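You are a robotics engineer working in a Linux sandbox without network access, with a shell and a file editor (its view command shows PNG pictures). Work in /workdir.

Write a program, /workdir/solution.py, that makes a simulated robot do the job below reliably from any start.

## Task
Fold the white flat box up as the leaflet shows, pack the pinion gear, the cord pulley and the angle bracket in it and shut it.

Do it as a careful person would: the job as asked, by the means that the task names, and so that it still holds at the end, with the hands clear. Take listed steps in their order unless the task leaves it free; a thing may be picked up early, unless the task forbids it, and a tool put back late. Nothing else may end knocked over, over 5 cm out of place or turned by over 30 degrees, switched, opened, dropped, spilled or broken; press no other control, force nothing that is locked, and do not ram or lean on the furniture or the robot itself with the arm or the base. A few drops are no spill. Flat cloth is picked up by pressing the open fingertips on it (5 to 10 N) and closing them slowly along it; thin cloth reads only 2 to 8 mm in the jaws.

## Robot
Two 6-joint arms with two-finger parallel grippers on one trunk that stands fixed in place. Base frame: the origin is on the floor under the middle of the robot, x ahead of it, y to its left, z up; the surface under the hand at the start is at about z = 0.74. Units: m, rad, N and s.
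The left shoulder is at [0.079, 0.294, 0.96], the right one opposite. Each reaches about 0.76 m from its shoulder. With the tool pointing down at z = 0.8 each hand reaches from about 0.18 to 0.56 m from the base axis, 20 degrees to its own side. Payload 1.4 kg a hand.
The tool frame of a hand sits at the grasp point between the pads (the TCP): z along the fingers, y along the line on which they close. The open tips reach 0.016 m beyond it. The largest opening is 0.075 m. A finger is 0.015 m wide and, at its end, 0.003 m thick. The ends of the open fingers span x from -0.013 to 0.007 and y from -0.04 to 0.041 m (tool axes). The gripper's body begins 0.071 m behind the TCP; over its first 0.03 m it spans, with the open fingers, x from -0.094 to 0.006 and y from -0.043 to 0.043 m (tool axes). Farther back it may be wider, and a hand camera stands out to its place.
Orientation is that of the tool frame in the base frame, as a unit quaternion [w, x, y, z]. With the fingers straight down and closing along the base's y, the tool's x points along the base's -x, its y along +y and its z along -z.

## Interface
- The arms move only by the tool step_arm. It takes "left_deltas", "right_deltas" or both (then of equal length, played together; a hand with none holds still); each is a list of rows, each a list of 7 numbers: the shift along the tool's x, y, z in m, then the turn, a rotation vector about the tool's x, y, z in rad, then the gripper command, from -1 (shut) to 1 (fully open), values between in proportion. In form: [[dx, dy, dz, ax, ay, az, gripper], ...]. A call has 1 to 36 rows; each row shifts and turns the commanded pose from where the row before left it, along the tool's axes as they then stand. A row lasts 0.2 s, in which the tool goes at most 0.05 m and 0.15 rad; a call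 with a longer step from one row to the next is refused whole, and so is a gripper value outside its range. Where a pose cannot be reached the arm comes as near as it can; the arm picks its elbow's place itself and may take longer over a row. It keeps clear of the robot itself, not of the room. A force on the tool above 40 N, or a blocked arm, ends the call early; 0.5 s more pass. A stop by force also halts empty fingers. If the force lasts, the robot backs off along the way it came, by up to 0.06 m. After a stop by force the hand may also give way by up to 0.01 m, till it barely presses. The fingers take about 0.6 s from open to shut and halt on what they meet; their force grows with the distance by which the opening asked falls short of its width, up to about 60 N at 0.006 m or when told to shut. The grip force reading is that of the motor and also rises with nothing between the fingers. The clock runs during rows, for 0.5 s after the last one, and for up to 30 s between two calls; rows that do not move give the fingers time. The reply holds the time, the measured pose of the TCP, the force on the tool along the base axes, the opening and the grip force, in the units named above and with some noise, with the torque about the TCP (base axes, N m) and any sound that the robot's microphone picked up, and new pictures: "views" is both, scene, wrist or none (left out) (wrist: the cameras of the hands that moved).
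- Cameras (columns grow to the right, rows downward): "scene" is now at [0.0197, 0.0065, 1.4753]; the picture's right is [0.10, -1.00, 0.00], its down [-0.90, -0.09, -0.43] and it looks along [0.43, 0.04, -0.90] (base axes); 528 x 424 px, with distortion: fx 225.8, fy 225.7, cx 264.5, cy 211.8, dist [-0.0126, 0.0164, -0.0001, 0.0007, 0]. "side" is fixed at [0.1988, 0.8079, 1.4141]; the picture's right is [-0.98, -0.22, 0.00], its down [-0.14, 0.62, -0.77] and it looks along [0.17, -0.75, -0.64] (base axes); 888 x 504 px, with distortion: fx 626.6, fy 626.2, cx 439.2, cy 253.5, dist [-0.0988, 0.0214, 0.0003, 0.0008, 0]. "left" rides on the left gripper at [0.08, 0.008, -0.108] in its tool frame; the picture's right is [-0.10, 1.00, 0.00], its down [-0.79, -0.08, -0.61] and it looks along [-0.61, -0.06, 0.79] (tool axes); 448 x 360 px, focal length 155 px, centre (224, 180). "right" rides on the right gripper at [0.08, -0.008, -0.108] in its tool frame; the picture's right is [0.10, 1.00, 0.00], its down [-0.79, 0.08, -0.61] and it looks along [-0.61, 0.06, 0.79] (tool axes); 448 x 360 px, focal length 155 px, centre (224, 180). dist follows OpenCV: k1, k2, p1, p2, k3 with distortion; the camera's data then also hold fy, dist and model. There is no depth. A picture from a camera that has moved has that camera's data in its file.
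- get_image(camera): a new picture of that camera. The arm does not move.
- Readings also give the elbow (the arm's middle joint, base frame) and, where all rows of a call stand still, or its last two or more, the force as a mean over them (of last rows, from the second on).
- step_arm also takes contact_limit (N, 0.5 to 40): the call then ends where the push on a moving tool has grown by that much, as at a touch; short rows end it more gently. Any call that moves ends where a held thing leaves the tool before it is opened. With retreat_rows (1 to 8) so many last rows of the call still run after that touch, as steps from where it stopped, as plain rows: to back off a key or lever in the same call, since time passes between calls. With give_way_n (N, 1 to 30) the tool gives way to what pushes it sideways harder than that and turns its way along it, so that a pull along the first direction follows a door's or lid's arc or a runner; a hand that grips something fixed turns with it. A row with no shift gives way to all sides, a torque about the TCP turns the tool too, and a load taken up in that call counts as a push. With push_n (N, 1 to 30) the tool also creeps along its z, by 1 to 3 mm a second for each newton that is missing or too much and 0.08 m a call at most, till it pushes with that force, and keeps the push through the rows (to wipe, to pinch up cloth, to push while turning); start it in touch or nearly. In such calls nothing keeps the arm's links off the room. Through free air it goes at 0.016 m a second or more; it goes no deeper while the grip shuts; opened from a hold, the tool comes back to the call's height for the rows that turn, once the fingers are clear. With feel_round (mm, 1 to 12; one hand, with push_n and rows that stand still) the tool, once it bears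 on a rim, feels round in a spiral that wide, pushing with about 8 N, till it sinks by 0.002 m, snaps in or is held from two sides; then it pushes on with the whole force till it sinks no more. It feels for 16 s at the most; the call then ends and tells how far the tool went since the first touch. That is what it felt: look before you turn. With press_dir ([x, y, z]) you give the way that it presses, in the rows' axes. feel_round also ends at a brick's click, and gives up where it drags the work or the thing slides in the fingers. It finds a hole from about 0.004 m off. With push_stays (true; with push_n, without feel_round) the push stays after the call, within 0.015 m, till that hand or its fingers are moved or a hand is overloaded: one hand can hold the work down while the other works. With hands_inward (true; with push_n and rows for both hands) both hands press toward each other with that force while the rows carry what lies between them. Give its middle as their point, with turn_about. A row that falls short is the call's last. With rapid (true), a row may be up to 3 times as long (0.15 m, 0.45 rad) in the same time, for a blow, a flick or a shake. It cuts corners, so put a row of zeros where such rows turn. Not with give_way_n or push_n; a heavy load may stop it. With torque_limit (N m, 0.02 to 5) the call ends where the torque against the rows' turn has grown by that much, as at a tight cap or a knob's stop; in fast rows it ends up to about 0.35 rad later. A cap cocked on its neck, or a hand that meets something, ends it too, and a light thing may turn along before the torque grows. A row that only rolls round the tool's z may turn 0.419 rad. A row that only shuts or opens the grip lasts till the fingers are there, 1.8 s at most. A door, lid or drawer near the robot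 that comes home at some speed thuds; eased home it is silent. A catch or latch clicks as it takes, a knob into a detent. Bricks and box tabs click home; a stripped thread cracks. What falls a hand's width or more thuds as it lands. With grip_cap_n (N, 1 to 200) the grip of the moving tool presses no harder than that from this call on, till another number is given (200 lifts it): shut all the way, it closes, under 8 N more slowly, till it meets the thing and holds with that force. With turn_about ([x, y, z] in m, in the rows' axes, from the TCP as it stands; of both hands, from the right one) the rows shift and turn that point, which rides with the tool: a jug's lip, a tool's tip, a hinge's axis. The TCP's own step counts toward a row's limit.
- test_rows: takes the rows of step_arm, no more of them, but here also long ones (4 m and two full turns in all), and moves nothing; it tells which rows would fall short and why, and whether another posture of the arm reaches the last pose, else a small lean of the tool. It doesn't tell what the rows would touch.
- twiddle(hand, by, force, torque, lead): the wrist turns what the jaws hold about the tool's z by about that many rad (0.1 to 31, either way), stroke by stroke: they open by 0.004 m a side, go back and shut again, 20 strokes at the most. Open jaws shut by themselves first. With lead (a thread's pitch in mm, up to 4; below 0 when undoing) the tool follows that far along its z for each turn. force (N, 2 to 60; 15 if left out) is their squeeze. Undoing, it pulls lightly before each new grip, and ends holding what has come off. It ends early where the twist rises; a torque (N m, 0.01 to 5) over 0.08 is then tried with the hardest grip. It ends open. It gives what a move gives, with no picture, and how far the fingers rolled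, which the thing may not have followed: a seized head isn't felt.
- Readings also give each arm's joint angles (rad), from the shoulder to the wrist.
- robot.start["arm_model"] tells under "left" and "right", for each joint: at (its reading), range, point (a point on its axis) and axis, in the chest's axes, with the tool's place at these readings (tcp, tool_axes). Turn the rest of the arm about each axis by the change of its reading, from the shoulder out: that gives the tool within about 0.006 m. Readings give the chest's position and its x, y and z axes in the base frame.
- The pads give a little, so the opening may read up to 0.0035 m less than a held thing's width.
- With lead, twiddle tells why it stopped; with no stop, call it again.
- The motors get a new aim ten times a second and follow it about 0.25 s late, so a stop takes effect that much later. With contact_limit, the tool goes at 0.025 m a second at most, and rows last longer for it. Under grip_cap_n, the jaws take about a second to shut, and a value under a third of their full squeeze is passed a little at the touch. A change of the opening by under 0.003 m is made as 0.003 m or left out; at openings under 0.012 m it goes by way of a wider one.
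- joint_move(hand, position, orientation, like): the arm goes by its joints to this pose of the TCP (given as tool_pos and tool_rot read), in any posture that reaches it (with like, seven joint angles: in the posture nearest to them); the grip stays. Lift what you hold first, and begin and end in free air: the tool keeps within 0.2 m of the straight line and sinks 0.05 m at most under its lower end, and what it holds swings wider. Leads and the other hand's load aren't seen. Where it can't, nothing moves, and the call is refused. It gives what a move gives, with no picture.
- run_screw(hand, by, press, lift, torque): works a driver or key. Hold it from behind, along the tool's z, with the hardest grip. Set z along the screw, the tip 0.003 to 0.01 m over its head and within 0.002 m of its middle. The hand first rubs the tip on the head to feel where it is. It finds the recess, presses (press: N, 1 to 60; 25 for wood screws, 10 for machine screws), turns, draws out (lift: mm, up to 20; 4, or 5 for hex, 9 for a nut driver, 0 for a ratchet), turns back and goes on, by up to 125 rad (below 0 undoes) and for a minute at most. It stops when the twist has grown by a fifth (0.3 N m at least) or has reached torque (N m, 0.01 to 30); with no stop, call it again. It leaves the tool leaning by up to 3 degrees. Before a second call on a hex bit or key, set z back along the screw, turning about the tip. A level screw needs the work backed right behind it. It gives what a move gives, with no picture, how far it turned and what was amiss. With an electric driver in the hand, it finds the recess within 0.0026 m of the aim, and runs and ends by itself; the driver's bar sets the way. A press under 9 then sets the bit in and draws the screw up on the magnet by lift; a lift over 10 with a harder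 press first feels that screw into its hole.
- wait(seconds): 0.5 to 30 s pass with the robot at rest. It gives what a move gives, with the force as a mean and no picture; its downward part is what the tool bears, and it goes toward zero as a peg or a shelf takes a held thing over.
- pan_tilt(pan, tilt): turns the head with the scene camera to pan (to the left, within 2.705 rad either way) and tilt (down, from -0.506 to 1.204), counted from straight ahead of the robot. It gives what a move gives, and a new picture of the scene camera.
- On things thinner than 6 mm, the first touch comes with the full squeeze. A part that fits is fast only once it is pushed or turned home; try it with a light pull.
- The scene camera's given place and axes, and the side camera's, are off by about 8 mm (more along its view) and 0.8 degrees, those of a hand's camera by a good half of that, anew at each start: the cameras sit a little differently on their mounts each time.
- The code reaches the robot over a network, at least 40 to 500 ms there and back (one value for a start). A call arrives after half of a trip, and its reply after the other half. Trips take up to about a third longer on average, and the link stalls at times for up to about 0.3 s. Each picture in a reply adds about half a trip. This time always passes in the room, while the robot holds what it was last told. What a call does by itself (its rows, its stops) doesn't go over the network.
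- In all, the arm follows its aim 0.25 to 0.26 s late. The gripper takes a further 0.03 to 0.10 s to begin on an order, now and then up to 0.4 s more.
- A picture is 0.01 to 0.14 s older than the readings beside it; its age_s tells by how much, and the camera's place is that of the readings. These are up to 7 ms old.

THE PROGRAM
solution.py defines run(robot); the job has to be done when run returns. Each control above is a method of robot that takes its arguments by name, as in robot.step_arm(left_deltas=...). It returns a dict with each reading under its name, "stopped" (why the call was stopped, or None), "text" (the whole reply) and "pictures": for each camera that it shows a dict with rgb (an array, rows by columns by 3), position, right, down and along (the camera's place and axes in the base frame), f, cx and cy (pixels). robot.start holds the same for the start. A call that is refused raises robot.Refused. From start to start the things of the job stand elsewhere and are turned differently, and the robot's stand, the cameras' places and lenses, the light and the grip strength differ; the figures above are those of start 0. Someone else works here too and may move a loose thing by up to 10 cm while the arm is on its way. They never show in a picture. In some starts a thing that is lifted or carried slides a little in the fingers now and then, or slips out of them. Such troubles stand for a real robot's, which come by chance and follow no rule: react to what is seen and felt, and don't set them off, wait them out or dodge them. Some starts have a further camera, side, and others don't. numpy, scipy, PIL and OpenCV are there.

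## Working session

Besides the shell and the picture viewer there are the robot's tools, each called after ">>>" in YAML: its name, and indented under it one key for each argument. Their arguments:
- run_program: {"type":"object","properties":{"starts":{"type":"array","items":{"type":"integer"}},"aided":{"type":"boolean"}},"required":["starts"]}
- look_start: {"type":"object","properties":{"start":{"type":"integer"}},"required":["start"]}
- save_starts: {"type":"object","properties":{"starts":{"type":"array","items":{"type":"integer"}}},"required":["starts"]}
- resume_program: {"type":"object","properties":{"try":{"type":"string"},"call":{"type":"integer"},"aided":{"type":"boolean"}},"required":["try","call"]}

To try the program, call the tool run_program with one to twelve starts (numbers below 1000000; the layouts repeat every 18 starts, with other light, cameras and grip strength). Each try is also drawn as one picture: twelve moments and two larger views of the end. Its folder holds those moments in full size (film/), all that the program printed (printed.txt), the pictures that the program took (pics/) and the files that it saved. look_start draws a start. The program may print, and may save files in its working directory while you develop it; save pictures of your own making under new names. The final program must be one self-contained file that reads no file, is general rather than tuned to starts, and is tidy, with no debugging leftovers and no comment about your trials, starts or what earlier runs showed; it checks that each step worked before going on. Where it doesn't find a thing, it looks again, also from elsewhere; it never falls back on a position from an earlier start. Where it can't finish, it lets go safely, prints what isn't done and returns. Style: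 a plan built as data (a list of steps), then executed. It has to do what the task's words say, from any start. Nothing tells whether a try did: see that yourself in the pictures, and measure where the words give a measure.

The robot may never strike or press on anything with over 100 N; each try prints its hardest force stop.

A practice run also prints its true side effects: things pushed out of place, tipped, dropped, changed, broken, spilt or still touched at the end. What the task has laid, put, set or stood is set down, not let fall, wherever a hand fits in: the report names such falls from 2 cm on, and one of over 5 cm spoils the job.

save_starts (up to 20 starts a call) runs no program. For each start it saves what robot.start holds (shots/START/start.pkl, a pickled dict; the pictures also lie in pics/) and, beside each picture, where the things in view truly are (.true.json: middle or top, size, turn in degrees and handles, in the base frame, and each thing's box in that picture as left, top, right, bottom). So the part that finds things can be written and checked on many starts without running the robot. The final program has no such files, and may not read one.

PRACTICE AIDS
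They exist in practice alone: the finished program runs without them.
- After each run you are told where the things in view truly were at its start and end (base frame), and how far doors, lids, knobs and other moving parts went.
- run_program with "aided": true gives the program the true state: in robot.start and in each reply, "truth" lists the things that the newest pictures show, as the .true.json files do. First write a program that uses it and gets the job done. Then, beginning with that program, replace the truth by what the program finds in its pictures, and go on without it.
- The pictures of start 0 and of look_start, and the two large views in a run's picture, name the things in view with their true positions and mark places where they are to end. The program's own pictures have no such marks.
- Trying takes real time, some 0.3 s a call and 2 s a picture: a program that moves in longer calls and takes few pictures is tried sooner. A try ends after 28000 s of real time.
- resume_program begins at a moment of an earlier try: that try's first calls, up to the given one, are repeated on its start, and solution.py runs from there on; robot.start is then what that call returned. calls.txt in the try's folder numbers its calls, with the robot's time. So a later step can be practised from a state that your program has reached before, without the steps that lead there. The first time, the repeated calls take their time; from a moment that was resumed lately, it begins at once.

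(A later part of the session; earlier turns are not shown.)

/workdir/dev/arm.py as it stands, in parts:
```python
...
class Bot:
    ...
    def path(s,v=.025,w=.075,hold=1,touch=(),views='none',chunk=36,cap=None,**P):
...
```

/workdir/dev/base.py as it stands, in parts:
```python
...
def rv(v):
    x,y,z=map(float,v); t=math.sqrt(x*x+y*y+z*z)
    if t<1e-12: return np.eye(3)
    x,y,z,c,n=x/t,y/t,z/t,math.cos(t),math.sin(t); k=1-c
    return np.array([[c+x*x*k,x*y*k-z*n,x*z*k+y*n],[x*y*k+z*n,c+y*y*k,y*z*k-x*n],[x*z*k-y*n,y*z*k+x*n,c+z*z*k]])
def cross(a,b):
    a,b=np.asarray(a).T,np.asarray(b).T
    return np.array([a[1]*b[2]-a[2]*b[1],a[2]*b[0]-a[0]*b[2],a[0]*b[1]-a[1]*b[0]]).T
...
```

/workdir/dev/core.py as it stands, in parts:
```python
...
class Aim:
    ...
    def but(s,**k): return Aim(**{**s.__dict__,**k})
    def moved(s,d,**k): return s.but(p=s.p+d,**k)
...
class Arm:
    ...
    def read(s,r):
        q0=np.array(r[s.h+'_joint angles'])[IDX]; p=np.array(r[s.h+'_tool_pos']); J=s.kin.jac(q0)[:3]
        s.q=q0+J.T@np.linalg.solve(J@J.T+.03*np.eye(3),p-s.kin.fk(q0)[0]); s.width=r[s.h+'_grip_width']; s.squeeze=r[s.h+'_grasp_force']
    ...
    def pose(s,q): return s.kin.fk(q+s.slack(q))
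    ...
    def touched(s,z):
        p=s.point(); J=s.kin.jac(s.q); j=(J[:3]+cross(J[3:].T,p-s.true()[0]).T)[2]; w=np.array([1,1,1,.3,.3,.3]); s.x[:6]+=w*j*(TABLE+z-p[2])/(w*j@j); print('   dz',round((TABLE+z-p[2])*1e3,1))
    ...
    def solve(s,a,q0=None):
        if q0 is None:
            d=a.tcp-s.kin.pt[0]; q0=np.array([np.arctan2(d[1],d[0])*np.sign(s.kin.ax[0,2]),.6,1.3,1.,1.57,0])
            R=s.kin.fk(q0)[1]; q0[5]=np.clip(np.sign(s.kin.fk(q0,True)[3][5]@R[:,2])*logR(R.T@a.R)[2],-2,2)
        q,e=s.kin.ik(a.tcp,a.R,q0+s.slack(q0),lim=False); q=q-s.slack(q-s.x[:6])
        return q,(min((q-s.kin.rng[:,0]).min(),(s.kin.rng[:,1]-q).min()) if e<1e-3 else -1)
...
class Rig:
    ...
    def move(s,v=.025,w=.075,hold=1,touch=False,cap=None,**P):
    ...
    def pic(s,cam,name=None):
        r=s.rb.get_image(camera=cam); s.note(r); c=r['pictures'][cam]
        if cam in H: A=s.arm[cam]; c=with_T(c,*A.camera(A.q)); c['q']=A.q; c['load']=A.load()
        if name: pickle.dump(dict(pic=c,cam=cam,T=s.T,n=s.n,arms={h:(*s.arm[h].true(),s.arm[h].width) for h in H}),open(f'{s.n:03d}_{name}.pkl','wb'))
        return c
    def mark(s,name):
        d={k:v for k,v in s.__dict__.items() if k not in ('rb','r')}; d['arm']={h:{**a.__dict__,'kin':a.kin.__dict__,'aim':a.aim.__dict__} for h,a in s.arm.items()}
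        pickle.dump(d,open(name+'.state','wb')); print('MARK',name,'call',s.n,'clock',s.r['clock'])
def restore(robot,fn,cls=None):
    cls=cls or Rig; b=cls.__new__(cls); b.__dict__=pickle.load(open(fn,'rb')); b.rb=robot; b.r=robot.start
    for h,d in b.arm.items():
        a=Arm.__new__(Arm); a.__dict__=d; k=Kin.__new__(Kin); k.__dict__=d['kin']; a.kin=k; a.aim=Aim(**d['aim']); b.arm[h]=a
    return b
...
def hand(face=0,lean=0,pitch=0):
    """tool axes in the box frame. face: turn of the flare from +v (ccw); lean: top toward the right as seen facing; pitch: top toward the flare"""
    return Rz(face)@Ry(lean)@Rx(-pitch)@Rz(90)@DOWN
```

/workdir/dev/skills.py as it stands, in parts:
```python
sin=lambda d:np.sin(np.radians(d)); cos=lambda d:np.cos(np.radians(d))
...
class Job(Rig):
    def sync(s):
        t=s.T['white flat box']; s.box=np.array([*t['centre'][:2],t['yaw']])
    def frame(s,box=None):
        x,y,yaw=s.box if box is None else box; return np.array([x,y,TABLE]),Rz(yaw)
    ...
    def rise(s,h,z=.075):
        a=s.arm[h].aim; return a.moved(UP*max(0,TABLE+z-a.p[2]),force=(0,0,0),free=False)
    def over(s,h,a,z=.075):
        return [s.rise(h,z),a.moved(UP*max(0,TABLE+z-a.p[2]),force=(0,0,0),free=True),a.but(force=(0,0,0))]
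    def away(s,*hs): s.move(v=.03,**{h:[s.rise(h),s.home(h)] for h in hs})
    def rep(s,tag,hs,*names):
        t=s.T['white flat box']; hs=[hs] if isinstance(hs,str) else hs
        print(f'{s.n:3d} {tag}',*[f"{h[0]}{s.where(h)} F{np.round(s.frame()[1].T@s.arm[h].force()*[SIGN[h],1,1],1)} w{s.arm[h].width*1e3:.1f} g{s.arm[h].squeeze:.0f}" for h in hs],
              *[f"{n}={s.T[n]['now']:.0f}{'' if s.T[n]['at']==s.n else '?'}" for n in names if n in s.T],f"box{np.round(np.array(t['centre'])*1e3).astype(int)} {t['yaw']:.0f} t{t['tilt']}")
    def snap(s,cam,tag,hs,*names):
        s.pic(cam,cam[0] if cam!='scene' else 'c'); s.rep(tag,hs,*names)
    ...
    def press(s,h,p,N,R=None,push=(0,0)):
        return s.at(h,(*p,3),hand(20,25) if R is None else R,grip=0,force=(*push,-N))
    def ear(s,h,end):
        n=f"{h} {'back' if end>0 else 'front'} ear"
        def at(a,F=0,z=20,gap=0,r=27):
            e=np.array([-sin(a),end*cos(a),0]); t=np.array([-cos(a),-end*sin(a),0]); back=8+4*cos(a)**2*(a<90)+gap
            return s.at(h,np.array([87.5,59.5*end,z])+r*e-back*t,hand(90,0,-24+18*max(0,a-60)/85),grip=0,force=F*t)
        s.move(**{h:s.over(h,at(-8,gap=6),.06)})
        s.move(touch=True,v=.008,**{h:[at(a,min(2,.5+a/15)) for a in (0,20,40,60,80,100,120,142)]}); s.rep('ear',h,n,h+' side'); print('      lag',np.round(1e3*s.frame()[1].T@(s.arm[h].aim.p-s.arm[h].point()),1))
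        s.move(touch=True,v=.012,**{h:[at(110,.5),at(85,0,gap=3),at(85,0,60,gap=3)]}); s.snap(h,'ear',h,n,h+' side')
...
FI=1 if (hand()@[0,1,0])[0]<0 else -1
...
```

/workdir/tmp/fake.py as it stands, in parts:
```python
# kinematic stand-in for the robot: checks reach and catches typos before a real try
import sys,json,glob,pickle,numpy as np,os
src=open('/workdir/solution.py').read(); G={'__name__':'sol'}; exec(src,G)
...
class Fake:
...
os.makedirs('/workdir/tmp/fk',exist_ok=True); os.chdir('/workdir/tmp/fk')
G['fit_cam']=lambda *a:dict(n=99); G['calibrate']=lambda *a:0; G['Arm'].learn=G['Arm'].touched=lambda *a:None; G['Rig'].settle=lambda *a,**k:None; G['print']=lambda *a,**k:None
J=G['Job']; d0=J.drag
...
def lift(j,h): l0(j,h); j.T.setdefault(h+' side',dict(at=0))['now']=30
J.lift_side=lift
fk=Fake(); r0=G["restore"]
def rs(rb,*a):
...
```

```bash
cd /workdir; for s in 7 5 9; do echo == $s; cut -c1-150 runs/020_start$s/printed.txt | head -34; done; ls runs/020_start5 runs/020_start5/film
```

```text
== 7
left 5 30.5 [-0.3779  1.2953 -1.9796  1.8591  1.8765  1.2807]
right 5 33.8 [ 1.4478 -3.563   2.1272 -3.8529  1.5529  3.6431]
MARK cal call 20 clock 31.5
   dz 0.9
   dz -2.8
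 23 drag l[154.9 -14.4   3.2] F[ 1.4  0.1 -2.4] w0.0 g40 r[ 51.2 -75.    3.8] F[-3.1 -2.3 -7.6] w0.0 g39 box[364  -9 741] -80 t0
 26 drag l[155.  -15.    3.3] F[-0.1  0.5 -2.3] w0.0 g40 r[ 47.1 -80.4   4.1] F[-1.9 -2.2 -4.2] w0.0 g39 box[363  -9 741] -80 t0
 28 dragged box[363  -9 742] -80 t0
MARK placed call 28 clock 45.7
   dz -1.9
 29 press r[ 76.4 -31.9   3. ] F[ -0.2   0.1 -21.6] w60.9 g0 box[363  -9 742] -80 t0
 31 lifted r[ 80.6 -30.8   0.5] F[ -1.7   0.2 -17.2] w28.4 g0 right side=17 box[364  -9 742] -81 t0
 33 rest r[ 72.6 -30.2  34.7] F[0.1 0.3 0.9] w58.0 g0 right side=17 box[363  -6 742] -81 t0
   dz 0.3
 34 press r[ 58.1 -32.1   3. ] F[  0.1  -0.3 -22.6] w74.8 g0 box[363  -6 741] -81 t0
 36 lifted r[ 59.4 -30.9   0.1] F[ -0.5  -0.2 -19.2] w41.5 g1 right side=72 box[364  -3 742] -82 t0
 38 rest r[ 53.8 -27.6  36. ] F[-0.1  0.1 -0.1] w75.0 g0 right side=36 box[364   3 742] -82 t0
 39 under r[117.1 -17.6   5.8] F[-1.  -0.1 -1.3] w34.2 g0 right side=36 box[364   3 742] -82 t0
 40 shut r[ 97.6 -14.9  14.7] F[-0.8 -0.3 -3.2] w3.7 g5 right side=50 box[363   4 742] -82 t0
 41 rest r[ 88.1 -44.3  18.5] F[0.8 0.2 2.5] w40.1 g0 right side=51 box[352   5 742] -89 t0
 44 far l[-95.3 -15.4  22.6] F[-0.3 -0.4 -3.2] w49.6 g0 right side=51 box[352   5 742] -89 t0
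 45 over l[-74.8 -16.3  15.6] F[ 0.2  0.  -0.8] w2.7 g52 right side=142 box[350  -1 741] -90 t0
 47 stood l[-89.7 -23.6  65.7] F[0.6 0.3 1.7] w39.9 g0 right side=74 right front ear=-1 box[350  -1 742] -89 t0
MARK right call 47 clock 91.4
   dz 0.0
 48 press l[ 77.6 -30.6   3. ] F[ -0.5   0.1 -22. ] w61.0 g1 box[350  -1 742] -89 t0
 50 lifted l[ 70.  -32.3  -3.4] F[  0.1   0.5 -18.9] w19.4 g0 left side=6 box[351   1 741] -90 t0
 52 rest l[ 72.8 -29.4  35.4] F[-0.3  0.3  1.4] w57.5 g0 left side=6 box[351   1 742] -90 t0
   dz 0.3
 53 press l[ 57.  -31.2   3. ] F[ -0.    0.4 -20.7] w75.0 g0 box[351   1 741] -90 t0
 55 lifted l[ 48.5 -31.1  -4.1] F[  0.4   0.4 -19.1] w33.7 g0 left side=11 box[351   3 741] -90 t0
 57 rest l[ 54.4 -29.9  34.1] F[-0.2  0.4  2.4] w75.0 g0 left side=11 box[351   3 742] -90 t0
   dz 0.2
 58 press l[ 57.6 -31.6   3. ] F[ -0.    0.3 -21.1] w75.0 g0 box[351   3 741] -90 t0
== 5
left 5 22.0 [ 0.2165 -1.8202  1.5029 -2.4669  0.9809 -0.622 ]
right 5 33.2 [-1.4352  2.0843 -2.2905  2.543  -1.2158  0.4401]
MARK cal call 20 clock 27.5
   dz -0.9
   dz 1.6
 23 drag l[111.3  67.    2.2] F[ 0.   2.2 -2.8] w0.0 g42 r[ 85.6 -11.6   4.2] F[-3.2 -0.5 -8.2] w0.0 g38 box[342  -5 741] -82 t0
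 23 drag l[111.3  67.    2.2] F[ 0.   2.2 -2.8] w0.0 g42 r[ 85.6 -11.6   4.2] F[-3.2 -0.5 -8.2] w0.0 g38 box[342  -5 741] -82 t0
 25 dragged box[342  -5 742] -82 t0
MARK placed call 25 clock 37.5
   dz -0.1
 26 press r[ 76.6 -32.9   3. ] F[ -0.5   0.1 -22.2] w61.2 g0 box[342  -5 742] -82 t0
 28 lifted r[ 79.2 -33.3   3.1] F[ -2.3   1.2 -15.9] w32.8 g15 right side=37 box[343  -5 741] -82 t0
 30 rest r[ 73.6 -29.6  35. ] F[-0.1  0.1  1. ] w57.6 g0 right side=14 box[342  -1 742] -83 t0
   dz -1.0
 31 press r[ 57.  -32.8   3. ] F[ -0.1   0.  -22.4] w74.9 g0 box[342  -1 741] -83 t0
 33 lifted r[ 60.2 -34.2  -1.1] F[ -1.3   0.6 -16.7] w40.3 g4 right side=56 box[343   3 741] -84 t0
 35 rest r[ 54.7 -27.1  36.9] F[-0.4 -0.  -0.5] w74.5 g0 right side=29 box[344   7 742] -84 t0
 36 under r[120.2 -15.6   4.2] F[-1.   0.1 -0.8] w33.5 g0 right side=29 box[344   7 742] -84 t0
 37 shut r[100.2 -18.3  14.8] F[-1.9 -0.4 -5.5] w4.3 g9 right side=40 box[343  12 742] -85 t0
 38 rest r[ 96.3 -20.2  21.3] F[0.3 0.  1.6] w40.0 g0 right side=48 box[347   9 742] -88 t0
 41 far l[-95.8 -14.2  23.3] F[-0.  -0.5 -3.2] w50.0 g0 right side=48 box[347   9 742] -88 t0
 42 over l[-77.7 -15.6  19.6] F[-1.   0.1 -2.7] w2.9 g54 right side=142 box[352  -2 741] -90 t0
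 44 stood l[-93.6 -17.7  65.3] F[ 0.3 -0.2  0.7] w40.0 g0 right side=74 right front ear=-1 box[352  -4 742] -90 t0
MARK right call 44 clock 79.8
   dz 0.2
 45 press l[ 78.  -30.7   3. ] F[ -0.1   0.1 -21.4] w60.5 g0 box[352  -4 741] -90 t0
 47 lifted l[ 80.7 -32.1   3.7] F[ -1.6   0.6 -18. ] w37.1 g4 left side=43 box[353  -4 741] -90 t0
 49 rest l[ 73.1 -29.4  35. ] F[-0.1  0.1  0.6] w58.0 g0 left side=18 box[353  -6 742] -89 t0
   dz -0.5
 50 press l[ 59.1 -33.2   3. ] F[  0.   0. -22.] w74.5 g0 box[353  -6 741] -89 t0
 52 lifted l[ 61.  -32.   -1.2] F[ -1.1   0.4 -18.1] w38.9 g4 left side=60 box[356 -14 741] -88 t0
 54 rest l[ 55.2 -28.9  35.9] F[-0.3  0.1  0.7] w74.9 g0 left side=34 box[356 -18 742] -88 t0
 55 under l[119.9 -17.    4.3] F[-0.7 -0.2 -0.4] w34.2 g0 left side=34 box[356 -18 742] -88 t0
 56 shut l[ 96.  -13.2  16.4] F[-1.  -0.4 -4.6] w3.6 g7 left side=48 box[357 -26 741] -88 t0
== 9
left 5 24.4 [ 1.152  -3.3746  2.3839 -3.6976  1.0419  2.0015]
right 5 11.9 [-0.7666 -0.6339  0.1918 -0.7498 -1.5263 -2.0199]
MARK cal call 20 clock 30.6
   dz -3.1
   dz 0.7
 23 drag l[124.7 -50.2   3.6] F[ 0.8 -2.4 -2.7] w0.0 g41 r[ 83.  -20.4   4.1] F[-3.  -1.6 -7.3] w0.0 g40 box[355  -6 741] -94 t0
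 24 drag l[125.  -58.8   3.7] F[ 0.7 -3.5 -3.4] w0.0 g41 r[ 81.  -22.2   4.2] F[-2.3 -1.  -5.1] w0.0 g41 box[351  -3 742] -93 t0
 26 dragged box[351  -3 742] -93 t0
MARK placed call 26 clock 42.9
   dz -1.3
 27 press r[ 77.5 -33.    3. ] F[ -1.1  -0.4 -25.3] w61.1 g0 box[351  -3 742] -93 t0
 29 lifted r[ 78.3 -33.4   1.5] F[ -0.5   0.6 -18.9] w30.4 g0 right side=16 box[352  -2 742] -93 t0
 31 rest r[ 74.5 -27.7  37.9] F[-0.3 -0.4 -2. ] w57.9 g0 right side=16 box[352  -1 742] -93 t0
   dz -0.4
 32 press r[ 59.4 -32.2   3. ] F[ -0.3  -0.1 -23.7] w74.6 g0 box[352  -1 741] -93 t0
 34 lifted r[ 62.5 -32.6  -2.8] F[ -0.8   0.2 -18.4] w33.0 g16 right side=49 box[356  10 742] -95 t0
 36 rest r[ 54.4 -27.4  36.5] F[-0.4 -0.5 -1.5] w74.9 g0 right side=31 box[357  13 742] -95 t0
 37 under r[119.1 -17.8   3.1] F[-1.8 -0.3 -1.9] w33.9 g0 right side=31 box[357  13 742] -95 t0
 38 shut r[ 99.9 -14.   14.4] F[-1.6 -0.5 -4. ] w4.5 g7 right side=41 box[357  19 742] -95 t0
 39 rest r[106.  -15.4  20.3] F[0.2 0.  0.5] w39.7 g0 right side=46 box[351  14 742] -90 t0
 42 far l[-93.9 -11.5  24.9] F[-0.  -0.2 -1.4] w49.9 g0 right side=46 box[351  14 742] -90 t0
 43 over l[-86.8 -16.2  23.9] F[-1.6  0.4 -4.6] w2.2 g60 right side=140 box[347 -11 742] -90 t0
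 45 stood l[-96.  -23.1  55.3] F[0.3 1.2 4.6] w40.0 g0 right side=74 right front ear=-1 box[345  -8 742] -92 t0
MARK right call 45 clock 88.1
   dz -1.0
 46 press l[ 78.7 -31.4   3. ] F[ -0.6   0.  -21.9] w60.8 g0 box[345  -8 741] -92 t0
 48 lifted l[ 80.8 -30.9   3.5] F[ -0.9   0.1 -19.6] w36.5 g0 left side=23 box[346  -8 741] -91 t0
 50 rest l[ 75.2 -32.5  29.6] F[-0.6  0.9  3.4] w57.6 g0 left side=17 box[346  -9 742] -91 t0
   dz 0.0
 51 press l[ 58.1 -32.4   3. ] F[  0.    0.  -21.4] w74.6 g0 box[346  -9 741] -91 t0
 53 lifted l[ 61.2 -30.2  -1.7] F[ -1.3   0.2 -18.1] w35.2 g2 left side=56 box[349 -22 741] -90 t0
 55 rest l[ 56.7 -32.9  28.6] F[-0.3  0.8  3.6] w74.6 g0 left side=34 box[349 -26 742] -89 t0
 56 under l[118.8 -17.3   5. ] F[-1.  -0.1 -1.1] w33.6 g0 left side=34 box[349 -26 742] -89 t0
 57 shut l[ 95.7 -14.1  13.7] F[ 1.6  0.2 -1.1] w4.5 g6 left side=44 box[348 -34 741] -90 t0
runs/020_start5:
002_call.pkl
004_call.pkl
006_call.pkl
008_call.pkl
010_call.pkl
012_calr.pkl
014_calr.pkl
016_calr.pkl
018_calr.pkl
020_calr.pkl
025_c.pkl
030_r.pkl
035_r.pkl
041_l.pkl
044_l.pkl
049_l.pkl
054_l.pkl
060_r.pkl
063_r.pkl
065_c.pkl
070_r.pkl
074_r.pkl
080_l.pkl
084_l.pkl
086_c.pkl
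cal.state
calls.txt
ears.state
film
film.png
left.state
pics
placed.state
printed.txt
right.state
sides.state
solution.py

runs/020_start5/film:
00_0s.png
01_19s.png
02_31s.png
03_43s.png
04_57s.png
05_77s.png
06_89s.png
07_111s.png
08_125s.png
09_141s.png
10_162s.png
11_178s.png
```

View /workdir/runs/020_start5/film.png

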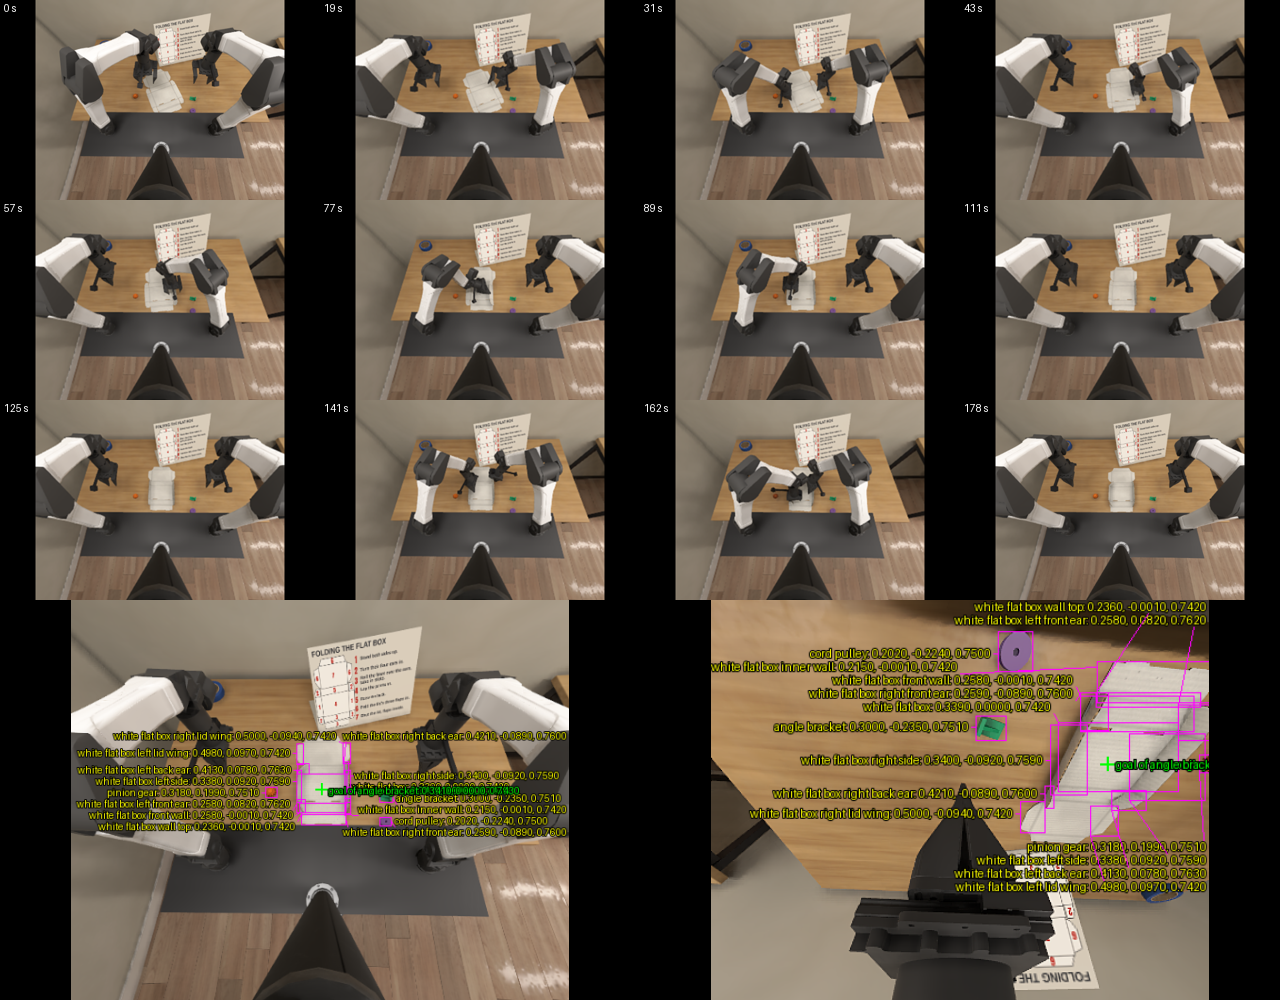

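```bash
cd /workdir && cat > dev/model.py <<'E'
def _half(pts): return pts+[(-u,v) for u,v in pts[::-1]]
PANEL={'base':(None,(0,0),(0,0),_half([(86.5,-62.5),(86.5,62.5)])),
 'front wall':('base',(0,-62.5),(0,-1),_half([(87,-100),(87,-62.5)])),
 'wall top':('front wall',(0,-100),(0,-1),_half([(83.5,-106.5),(83.5,-100)])),
 'inner wall':('wall top',(0,-106.5),(0,-1),_half([(81,-140),(83.5,-106.5)])),
 'back wall':('base',(0,62.5),(0,1),_half([(87,62.5),(87,100)])),
 'lid':('back wall',(0,100),(0,1),_half([(83,100),(83,216)])),
 'lid flap':('lid',(0,216),(0,1),_half([(78,216),(66,244.5)]))}
for _h,_k in (('right',1),('left',-1)):
    _m=lambda pts,kv=1:[(_k*u,kv*v) for u,v in pts][::_k*kv]
    PANEL[_h+' side']=('base',(86.5*_k,0),(_k,0),_m([(86.5,-59.5),(124,-59.5),(124,59.5),(86.5,59.5)]))
    for _e,_n in ((1,'back'),(-1,'front')):
        PANEL[f'{_h} {_n} ear']=(_h+' side',(0,59.5*_e),(0,_e),_m([(90,59.5),(121.5,59.5),(121.5,86),(112,105),(90,105)],_e))
    PANEL[_h+' lid wing']=('lid',(82*_k,0),(_k,0),_m([(82,107),(95,113.5),(104.5,125.5),(111,139),(111,197.5),(82,208)]))
def panel(name,ang):
    """turn and shift that take a panel's points on the flat blank (mm, z=0 in the card's middle) to the box frame"""
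    parent,at,out,_=PANEL[name]
    if parent is None: return np.eye(3),np.array([0,0,1.4])
    R,t=panel(parent,ang); Q=rv(np.radians(ang.get(name,0))*np.array([out[1],-out[0],0])); at=np.array([*at,0.])
    return R@Q,t+R@(at-Q@at)
def axes(along,flare):
    z=np.array(along,float); z/=np.linalg.norm(z); x=-np.array(flare,float); x-=z*(x@z); x/=np.linalg.norm(x); return np.c_[x,cross(z,x),z]
E
cat > mk.sh <<'E'
cat dev/base.py dev/vis.py dev/flat.py dev/core.py dev/model.py dev/skills.py "$@" > solution.py
E
python3 - <<'E'
s=open('dev/skills.py').read()
i=s.index("    def ear(s,h,end):"); j=s.index("FI=1 if")
s=s[:i]+'''    def on(s,h,name,ang,p,R,*a,**k):
        """aim given on the flat blank (for the right half), carried along with a panel"""
        Q,t=panel(name,ang); return s.at(h,Q@np.array([*p,0.][:3])+t,Q@R,*a,**k)
    def ear(s,h,end):
        e=f"{'back' if end>0 else 'front'} ear"; n=f'{h} {e}'; a0=s.T[n]['now']; s0=s.T[h+' side']['now']; first=max(a0,24) if end<0 else a0
        R=axes((-cos(12),end*sin(12),0),(0,end,0))
        at=lambda a,g,side=82,u=104.5:s.on(h,'right '+e,{'right side':side,'right '+e:a},(u,end*86.5),R,0,g)
        come=lambda u:at(a0,.032,s0,u).but(R=at(first,0,s0).R)
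        s.move(**{h:[s.rise(h),come(150).but(free=True),come(104.5)]}); s.rep('round',h,n)
        s.move(touch=True,hold=2,**{h:[come(104.5).but(grip=.012),at(first,0,s0),None]}); s.rep('shut',h,n)
        s.move(touch=True,w=.13,hold=2,**{h:[at(a,0) for a in np.linspace(first,150,7)[1:]]}); s.rep('turned',h,n,h+' side')
        s.move(touch=True,w=.13,**{h:[at(125,0),at(100,0),at(82,0,s0),at(82,.022,s0),None,at(82,.022,s0,150)]}); s.snap(h,'ear',h,n,h+' side'); s.sync()
    def ears(s,h):
        o=OTHER[h]; s.move(touch=True,**{o:s.over(o,s.press(o,(48,0),0).moved(.008*UP))+[s.press(o,(48,0),8)]}); s.sync()
        s.ear(h,1); s.ear(h,-1); s.away(*H); s.sync()
    def hold(s,o,N=18,push=(0,0)):
        a=s.press(o,(25,15),N,hand(25,38)); s.move(touch=True,**{o:s.over(o,a.moved(.008*UP))+[a]}); s.arm[o].touched(.003); s.sync()
    def raise_front(s,h='right'):
        o=OTHER[h]; N=('front wall','wall top','inner wall'); g=.05; B=s.frame()[1]
        at=lambda v,z,fv=0,fz=0:s.at(h,(15,v,z),hand(90,-8),FI,g,(0,fv,fz))
        s.move(touch=True,**{h:s.over(h,at(-148,8),.04)+[at(-148,0,0,-6)]}); s.arm[h].touched(0); s.rep('down',H)
        held=s.arm[o].aim; lean=lambda f:held.but(force=held.force+B@[0,-f,0])
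        s.move(touch=True,hold=2,**{h:[at(-140,0,3,-1.5),at(-140,0,7,-1)],o:[lean(0),lean(3)]}); s.rep('edge',H,*N)
        arc=lambda a,d,fv,fz:at(-62.5-77.5*cos(a)-1.5*sin(a),1.4+77.5*sin(a)-d,fv,fz)
        s.move(touch=True,v=.012,**{h:[arc(8,1.5,7,3),arc(20,2,7,2.5),arc(35,5,5.5,1),arc(50,10,4,0)]}); s.rep('lift',H,*N)
        s.move(touch=True,v=.012,hold=2,**{h:[arc(70,13,3.5,0),arc(90,14,4,0)]}); s.rep('up',H,*N); s.pic(o,o[0]); s.rep('up',H,*N)
        s.move(touch=True,v=.012,**{h:[arc(70,13,1,0),arc(45,5,0,0),arc(45,-30,0,0)],o:lean(0)}); s.snap(h,'rest',H,*N); s.sync()
    def roll_front(s,h='right'):
        o=OTHER[h]; N=('front wall','wall top','inner wall'); B=s.frame()[1]; a0=s.T['front wall']['now']
        at=lambda v,z,g,fv=0,fz=0,lean=0:s.at(h,(15,v,z),hand(90,lean),-FI,g,(0,fv,fz))
        arc=lambda a,gap,f:at(-62.5-77.5*cos(a)-5-gap,1.4+77.5*sin(a)-9,.004,f,0,-12)
        def roll(a,f,g):
            c,r=(-62.5,31) if a<=90 else (-56,24.5)
            return at(c+r*sin(a)-1.5*cos(a)-3*max(0,cos(a)),38.9+r*cos(a)+1.5*sin(a),g,f*max(cos(a),-.1),-f*max(sin(a),a>90),-12*max(0,1-a/90))
        held=s.arm[o].aim; lean=lambda f:held.but(force=held.force+B@[0,-f,0])
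        s.move(**{h:[arc(a0,12,0).moved(.03*UP),arc(a0,12,0)]})
        s.move(touch=True,v=.012,**{h:[arc(a0,0,0),arc(70,0,2),arc(90,0,4)],o:lean(2)}); s.rep('up',H,*N)
        for a,f,g in ((20,6.5,.004),(45,6.5,.02),(70,7,.04),(90,7,.045),(110,9,.04),(130,9,.032)):
            s.move(touch=True,v=.012,**{h:roll(a,f,g),o:lean(3*max(0,cos(a)))}); s.pic(o,o[0]); s.rep(f'roll{a}',H,*N)
        mid=lambda g,z,f:s.at(h,(15,-59.3,z),hand(90),0,g,(0,0,-f))
        s.move(touch=True,hold=2,**{h:[mid(.024,20,8),mid(.018,17,6),mid(.012,15,3)]}); s.pic(o,o[0]); s.rep('pinch',H,*N)
        s.move(touch=True,hold=4,cap=25,**{h:mid(0,15,3)}); s.pic(o,o[0]); s.rep('shut',H,*N)
        s.move(touch=True,cap=200,**{h:[mid(.03,15,0),None,mid(.03,70,0)]}); s.snap(h,'free',H,*N)
'''+s[j:]
open('dev/skills.py','w').write(s)
E
cat > tmp/e2.py <<'E'
def run(robot):
    s=restore(robot,'/workdir/runs/020_start5/sides.state',Job)
    for h in ('right','left'): s.ears(h)
    s.snap('scene','ears',(),'left side','right side'); s.mark('ears'); s.sync()
    s.hold('left'); s.raise_front(); s.mark('raised')
    s.roll_front(); s.away(*H); s.snap('scene','front',(),'left side','right side'); s.mark('front')
E
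cat > tmp/geo.py <<'E'
# hand shape as points, for clearance checks in the dry run
import numpy as np
from scipy.spatial import cKDTree
def _box(lo,hi,n=5): return np.stack(np.meshgrid(*[np.linspace(a,b,max(2,int((b-a)/12)+1)) for a,b in zip(lo,hi)]),-1).reshape(-1,3)
def hand_pts(g):
    P=[]
    for z in np.arange(16.5,-72,-6):
        x0=np.interp(-z,[-16.5,6,26,45,71],[-4,-24,-45,-90,-94]); t=np.interp(-z,[-16.5,8,45,71],[2.5,7,24,24])
        for x in np.linspace(x0,5,max(2,int((5-x0)/10))):
            for y in (0,t): P+=[(x,min(g/2+y,max(43,g/2+3)),z),(x,-min(g/2+y,max(43,g/2+3)),z)]
    return np.vstack([P,_box((-94,-46,-101),(6,46,-71)),_box((-76,-32,-215),(-12,32,-101)),_box((72,-19,-128),(98,19,-102)),_box((0,-8,-135),(72,8,-120))])*1e-3
def world(p,R,g): return hand_pts(g*1e3)@R.T+p
def gap(A,B): return cKDTree(A).query(B)[0].min()
def plat(A): return np.hypot(np.maximum(A[:,0]-.16,0),np.maximum(A[:,2]-.89,0)).min()
E
python3 - <<'E'
s=open('/workdir/tmp/fake.py').read()
s=s.replace("import sys,","import sys; sys.path.insert(0,'/workdir/tmp'); import geo\nimport sys,")
s=s.replace("fk=Fake();","""Rig=G['Rig']; pl=Rig.plan
def plan(j,P,v,w):
    out=pl(j,P,v,w); m=[9,9,9]
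    for i in range(len(next(iter(out.values())))):
        W=[]
        for h in G['H']:
            A=j.arm[h]; q,a=out[h][i] if h in out else (A.qd,A.aim); W.append(geo.world(*A.pose(q),a.grip))
        m=np.minimum(m,[geo.gap(*W),min(map(geo.plat,W)),min(w[60:,2].min() for w in W)-.74])
    if m[0]<.025 or m[1]<.02 or m[2]<.012: print('tight at call',j.n+1,'hands/platform/table',np.round(m*1e3),sys._getframe(2).f_code.co_name,sys._getframe(2).f_lineno)
    return out
Rig.plan=plan
fk=Fake();""")
s=s.replace("J.lift_side=lift","J.lift_side=lift; rf=J.raise_front\ndef raisef(j,*a): rf(j,*a); j.T['front wall']['now']=48\nJ.raise_front=raisef")
open('/workdir/tmp/fake.py','w').write(s)
E
sh mk.sh tmp/e2.py && python3 tmp/fake.py 5
```

```text
Traceback (most recent call last):
  File "/workdir/tmp/fake.py", line 47, in <module>
    G["run"](fk); print('fake ok',round(fk.t),'s')
    ~~~~~~~~^^^^
  File "<string>", line 413, in run
  File "<string>", line 380, in ears
  File "<string>", line 376, in ear
  File "<string>", line 216, in move
  File "/workdir/tmp/fake.py", line 32, in plan
    out=pl(j,P,v,w); m=[9,9,9]
  File "<string>", line 211, in plan
sol.Trouble: right hand cannot reach [ 0.3881 -0.0746  0.7611] [ 0.5824  0.6254  1.8273  0.6815  1.2899 -2.0854] -0.02594911234008679
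```

```bash
cd /workdir && python3 - <<'E'
s=open('dev/skills.py').read()
s=s.replace("""    def ear(s,h,end):""","""    def upto(s,h,aims):
        A=s.arm[h]; q=A.qd
        for i,a in enumerate(aims):
            q,m=A.solve(a,q)
            if m<.05: return aims[:i]
        return aims
    def ear(s,h,end):""")
s=s.replace("""s.move(touch=True,w=.13,hold=2,**{h:[at(a,0) for a in np.linspace(first,150,7)[1:]]}); s.rep('turned',h,n,h+' side')""",
"""way=s.upto(h,[at(a,0) for a in [*np.linspace(first,120,5)[1:],*range(122,152,2)]]); print('to',120+2*(len(way)-4))
        s.move(touch=True,w=.135,hold=2,**{h:way[:4]+way[-1:]}); s.rep('turned',h,n,h+' side')""")
s=s.replace("[at(125,0),at(100,0),at(82,0,s0)","[at(115,0),at(97,0),at(80,0,s0)").replace("at(82,.022,s0),None,at(82,.022,s0,150)","at(80,.022,s0),None,at(80,.022,s0,150)")
open('dev/skills.py','w').write(s)
E
sed -i "s/G\['print'\]=lambda \*a,\*\*k:None/G['print']=lambda *a,**k:print(*a) if a[0]=='to' else None/" tmp/fake.py
sh mk.sh tmp/e2.py && python3 tmp/fake.py 5
```

```text
to 144
tight at call 69 hands/platform/table [ 17. 111.  29.] ear 383
tight at call 70 hands/platform/table [ 19. 111.  29.] ear 384Traceback (most recent call last):
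  File "/workdir/tmp/fake.py", line 47, in <module>
    G["run"](fk); print('fake ok',round(fk.t),'s')
    ~~~~~~~~^^^^
  File "<string>", line 420, in run
  File "<string>", line 387, in ears
  File "<string>", line 380, in ear
  File "<string>", line 216, in move
  File "/workdir/tmp/fake.py", line 32, in plan
    out=pl(j,P,v,w); m=[9,9,9]
  File "<string>", line 196, in plan
sol.Trouble: right hand cannot reach [ 0.2655 -0.1045  0.802 ] [ 0.6424  0.0905  2.4442  0.5013  1.1714 -2.1286] -0.0690894565713549
```

```bash
cd /workdir && python3 - <<'E'
s=open('dev/skills.py').read()
s=s.replace("first=max(a0,24) if end<0 else a0\n","first=a0\n")
s=s.replace("""        come=lambda u:at(a0,.032,s0,u)""","""        while s.arm[h].solve(at(first,0,s0))[1]<.07 and first<50: first+=2
        print('to',first)
        come=lambda u:at(a0,.03+(first-a0)*3e-4,s0,u)""")
s=s.replace("""s.over(o,s.press(o,(48,0),0).moved(.008*UP))+[s.press(o,(48,0),8)]}); s.sync()""","""s.over(o,s.press(o,(42,0),0,hand(10,38)).moved(.008*UP))+[s.press(o,(42,0),8,hand(10,38))]}); s.sync()""")
open('dev/skills.py','w').write(s)
E
sh mk.sh tmp/e2.py && python3 tmp/fake.py 5
```

```text
to -0.9
to 144
to 29.1Traceback (most recent call last):
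  File "/workdir/tmp/fake.py", line 47, in <module>
    G["run"](fk); print('fake ok',round(fk.t),'s')
    ~~~~~~~~^^^^
  File "<string>", line 422, in run
  File "<string>", line 389, in ears
  File "<string>", line 382, in ear
  File "<string>", line 216, in move
  File "/workdir/tmp/fake.py", line 32, in plan
    out=pl(j,P,v,w); m=[9,9,9]
  File "<string>", line 196, in plan
sol.Trouble: right hand cannot reach [ 0.2655 -0.1045  0.802 ] [ 0.6432  0.0872  2.448   0.4822  1.1626 -2.0333] 0.026228201521224737
```

```bash
cd /workdir && sed -i 's/while s.arm\[h\].solve(at(first,0,s0))\[1\]<.07/while s.arm[h].solve(at(first,0,s0,150))[1]<.06/' dev/skills.py && sh mk.sh tmp/e2.py && python3 tmp/fake.py 5
```

```text
to -0.9
to 144
to 29.1Traceback (most recent call last):
  File "/workdir/tmp/fake.py", line 47, in <module>
    G["run"](fk); print('fake ok',round(fk.t),'s')
    ~~~~~~~~^^^^
  File "<string>", line 422, in run
  File "<string>", line 389, in ears
  File "<string>", line 382, in ear
  File "<string>", line 216, in move
  File "/workdir/tmp/fake.py", line 32, in plan
    out=pl(j,P,v,w); m=[9,9,9]
  File "<string>", line 196, in plan
sol.Trouble: right hand cannot reach [ 0.2655 -0.1045  0.802 ] [ 0.6432  0.0872  2.448   0.4822  1.1626 -2.0333] 0.026228201521224737
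```

```bash
cd /workdir && python3 - <<'E'
s=open('dev/skills.py').read()
a="        while s.arm[h].solve(at(first,0,s0,150))[1]<.06 and first<50: first+=2\n        print('to',first)\n"
s=s.replace(a,"")
b="        come=lambda u:at(a0,.03+(first-a0)*3e-4,s0,u).but(R=at(first,0,s0).R)\n"
s=s.replace(b,b+"        while s.arm[h].solve(come(150))[1]<.06 and first<50: first+=2\n        print('to',first)\n")
open('dev/skills.py','w').write(s)
E
sh mk.sh tmp/e2.py && python3 tmp/fake.py 5
```

```text
to -0.9
to 144
to 31.1
tight at call 72 hands/platform/table [106.  19.  22.] ear 382
tight at call 73 hands/platform/table [141.  19.  22.] ear 383
to 150
to -0.9
to 146
to 31.1
tight at call 84 hands/platform/table [105.  19.  22.] ear 382
tight at call 85 hands/platform/table [140.  19.  22.] ear 383
to 150
tight at call 92 hands/platform/table [57.  7. 20.] raise_front 395
tight at call 93 hands/platform/table [53. 10. 24.] raise_front 397
tight at call 94 hands/platform/table [47. 15. 20.] raise_front 399
tight at call 99 hands/platform/table [77.  0. 20.] roll_front 410
tight at call 100 hands/platform/table [53.  0. 24.] roll_front 411
tight at call 119 hands/platform/table [13. 87. 38.] away 308
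fake ok 111 s
```

```bash
cd /workdir && python3 - <<'E'
s=open('dev/skills.py').read()
s=s.replace("g=.05; B=s.frame()[1]","g=.06; B=s.frame()[1]").replace("hand(90,-8),FI","hand(90,-6),FI").replace("at(-148,","at(-147,")
s=s.replace("1.4+77.5*sin(a)-9,.004,f,0,-12)","1.4+77.5*sin(a)-9,.004,f,0,-12*max(0,a-55)/35)")
s=s.replace("s.move(**{h:[arc(a0,12,0).moved(.03*UP),arc(a0,12,0)]})","s.move(**{h:[arc(a0,8,0).moved(.035*UP),arc(a0,8,0)]})")
open('dev/skills.py','w').write(s)
s=open('tmp/e2.py').read()
s=s.replace("s.roll_front(); s.away(*H)","s.roll_front(); s.away('right'); s.away('left')")
open('tmp/e2.py','w').write(s)
E
sh mk.sh tmp/e2.py && python3 tmp/fake.py 5 | grep -v ^to; grep -n "" runs/020_start5/calls.txt | sed -n 63,67p | cut -c1-120
```

```text
tight at call 72 hands/platform/table [106.  19.  22.] ear 382
tight at call 73 hands/platform/table [141.  19.  22.] ear 383
tight at call 84 hands/platform/table [105.  19.  22.] ear 382
tight at call 85 hands/platform/table [140.  19.  22.] ear 383
tight at call 92 hands/platform/table [51. 17. 20.] raise_front 395
tight at call 93 hands/platform/table [48. 19. 24.] raise_front 397
tight at call 95 hands/platform/table [22. 60. 20.] raise_front 400
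tight at call 99 hands/platform/table [62. 17. 20.] roll_front 410
fake ok 114 s
63:63 121.7 s get_image
64:64 125.3 s step_arm
65:65 125.4 s get_image
66:66 130.4 s step_arm
67:67 132.0 s step_arm
```

>>> resume_program:
  try: "020_start5"
  call: 65
  aided: true

```text
start 5: the program ran to its end; ended at 232 s after 56 calls; force stops 0; side effects: none; picture: runs/021_start5/film.png
truly, at the start (base frame, m): white flat box middle [0.326, -0.022, 0.741], turned -68.0 degrees; pinion gear middle [0.318, 0.199, 0.751], turned 121.0 degrees; white flat box inside top [0.327, -0.022, 0.743], turned -68.0 degrees; cord pulley middle [0.202, -0.224, 0.75], turned 76.0 degrees; angle bracket middle [0.3, -0.235, 0.751], turned 76.0 degrees; white flat box left side middle [0.286, 0.075, 0.741], turned to 0.0 degrees (shut 90.0, open 0.0); white flat box left back ear middle [0.361, 0.105, 0.741], turned to 0.0 degrees (shut 90.0, open 0.0); white flat box right front ear middle [0.289, -0.15, 0.741], turned to 0.0 degrees (shut 90.0, open 0.0); white flat box back wall middle [0.401, 0.008, 0.741], turned to -0.0 degrees (shut 90.0, open 0.0); white flat box left front ear middle [0.21, 0.044, 0.741], turned to 0.0 degrees (shut 90.0, open 0.0); white flat box left lid wing middle [0.438, 0.126, 0.741], turned to 0.0 degrees (shut 90.0, open 0.0); white flat box right side middle [0.365, -0.12, 0.741], turned to 0.0 degrees (shut 90.0, open 0.0); white flat box lid middle [0.472, 0.037, 0.741], turned to -0.0 degrees (shut 90.0, open 0.0); white flat box front wall middle [0.25, -0.053, 0.741], turned to -0.0 degrees (shut 90.0, open 0.0); white flat box wall top middle [0.23, -0.061, 0.741], turned to -0.0 degrees (shut 90.0, open 0.0); white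 flat box right back ear middle [0.44, -0.089, 0.741], turned to 0.0 degrees (shut 90.0, open 0.0)
truly, at the end (base frame, m): white flat box middle [0.354, -0.002, 0.742], turned -90.0 degrees; pinion gear middle [0.318, 0.199, 0.751], turned 121.0 degrees; white flat box inside top [0.356, -0.002, 0.743], turned -90.0 degrees; cord pulley middle [0.202, -0.224, 0.75], turned 76.0 degrees; angle bracket middle [0.3, -0.235, 0.751], turned 76.0 degrees; white flat box left side middle [0.353, 0.09, 0.759], turned to 73.5 degrees (shut 90.0, open 0.0); white flat box left front ear middle [0.289, 0.068, 0.765], turned to 77.1 degrees (shut 90.0, open 0.0); white flat box right front ear middle [0.29, -0.072, 0.765], turned to 77.1 degrees (shut 90.0, open 0.0); white flat box left back ear middle [0.418, 0.071, 0.765], turned to 76.0 degrees (shut 90.0, open 0.0); white flat box right side middle [0.355, -0.093, 0.759], turned to 73.7 degrees (shut 90.0, open 0.0); white flat box right back ear middle [0.423, -0.074, 0.764], turned to 64.1 degrees (shut 90.0, open 0.0); white flat box left lid wing middle [0.513, 0.095, 0.742], turned to 0.1 degrees (shut 90.0, open 0.0); white flat box front wall middle [0.273, -0.002, 0.742], turned to 0.1 degrees (shut 90.0, open 0.0); white flat box wall top middle [0.251, -0.002, 0.742], turned to -0.0 degrees (shut 90.0, open 0.0); white flat box inner wall middle [0.229, -0.003, 0.742], turned to -0.0 degrees (shut 90.0, open 0.0); white flat box back wall middle [0.435, -0.001, 0.742], turned to 0.0 degrees (shut 90.0, open 0.0)
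truly, parts that move: white flat box left side turns from 90 (shut) to 0 (open) degrees: 0 at the start, 0 to 141.4 on the way, 73.5 at the end; white flat box left back ear turns from 90 (shut) to 0 (open) degrees: 0 at the start, -7.3 to 146 on the way, 76 at the end; white flat box right front ear turns from 90 (shut) to 0 (open) degrees: 0 at the start, -7.8 to 148.7 on the way, 77.1 at the end; white flat box back wall turns from 90 (shut) to 0 (open) degrees: -0 at the start, -0 to 0.3 on the way, 0 at the end; white flat box left front ear turns from 90 (shut) to 0 (open) degrees: 0 at the start, -7.3 to 148.7 on the way, 77.1 at the end; white flat box left lid wing turns from 90 (shut) to 0 (open) degrees: 0 at the start, 0 to 0.1 on the way, 0.1 at the end; white flat box right side turns from 90 (shut) to 0 (open) degrees: 0 at the start, 0 to 141.7 on the way, 73.7 at the end; white flat box lid turns from 90 (shut) to 0 (open) degrees: -0 at the start, -0.1 to -0 on the way, -0 at the end
r wall=-0 box[350  -4 741] -89 t0
MARK raised call 98 clock 209.3
   !! 99 ["right hand out of reach, approached as far as the arm can: row 1 (row 1: the arm would meet the robot's body; short by 0.034 m and 0.052 rad)"]
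   !! 100 ["right hand out of reach, approached as far as the arm can: row 1 (row 1: the arm would meet the robot's body; short by 0.021 m and 0.07 rad)"]
100 up l[27.1 14.6  2.7] F[  0.1  -2.2 -17.3] w0.0 g41 r[  13.4 -157.8   36.2] F[ 7.  39.4  7.8] w4.0 g0 front wall=0 wall top=-0 inner wall=-0 box[350  -4 741] -89 t0
102 roll20 l[26.2 14.   2.9] F[  0.5  -2.9 -16.6] w0.0 g41 r[  30.6 -171.7    5.5] F[11.5 41.1 34.5] w4.0 g0 front wall=0 wall top=-0 inner wall=-0 box[350  -4 741] -89 t0
   !! 103 ["right hand out of reach, approached as far as the arm can: row 2 (row 2: the arm would meet the robot's body; short by 0.01 m and 0.052 rad)"]
104 roll45 l[27.6 14.8  2.9] F[  0.   -2.3 -17.3] w0.0 g41 r[  35.2 -170.9   -2.5] F[12.1 44.8 38.8] w19.8 g0 front wall=0 wall top=-0 inner wall=-0 box[350  -4 741] -89 t0
   !! 105 ["right hand out of reach, approached as far as the arm can: row 1 (row 1: the arm would meet the robot's body; short by 0.014 m and 0.07 rad)"]
106 roll70 l[27.7 14.4  2.9] F[ -0.1  -0.9 -17.4] w0.0 g41 r[  35.2 -156.5   -4.5] F[12.  45.  26.6] w29.9 g0 front wall=0 wall top=-0 inner wall=-0 box[350  -4 741] -89 t0
108 roll90 l[27.8 14.4  2.8] F[ -0.1   0.2 -17.6] w0.0 g40 r[  34.4 -155.6  -10.3] F[11.1 41.9 34.9] w44.6 g0 front wall=0 wall top=-0 inner wall=-0 box[350  -4 741] -89 t0
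110 roll110 l[27.8 14.5  2.8] F[ -0.1   0.2 -17.6] w0.0 g41 r[  30.5 -162.1  -28.4] F[12.2 42.  38.5] w39.2 g0 front wall=0 wall top=-0 inner wall=-0 box[350  -4 741] -89 t0
112 roll130 l[27.8 14.5  2.8] F[ -0.1   0.2 -17.6] w0.0 g41 r[  34.3 -171.3  -36.6] F[12.6 43.5 47.2] w32.0 g0 front wall=0 wall top=-0 inner wall=-0 box[350  -4 741] -89 t0
114 pinch l[27.7 14.5  2.8] F[ -0.1   0.2 -17.6] w0.0 g41 r[  38.4 -175.6  -32.8] F[14.5 44.2 50.4] w11.5 g0 front wall=0 wall top=-0 inner wall=-0 box[350  -4 741] -89 t0
116 shut l[27.6 14.6  2.8] F[ -0.1   0.2 -17.6] w0.0 g41 r[  37.  -175.   -33.3] F[15.  44.5 49.4] w0.0 g31 front wall=0 wall top=-0 inner wall=-0 box[350  -4 741] -89 t0
118 free l[27.7 14.6  2.8] F[ -0.1   0.2 -17.6] w0.0 g41 r[  18.3 -159.6   51.8] F[15.9 40.7 40.4] w29.9 g0 front wall=0 wall top=-0 inner wall=-0 box[350  -4 741] -89 t0
121 front left side=74 right side=74 box[354  -2 742] -90 t0
MARK front call 121 clock 231.4
```

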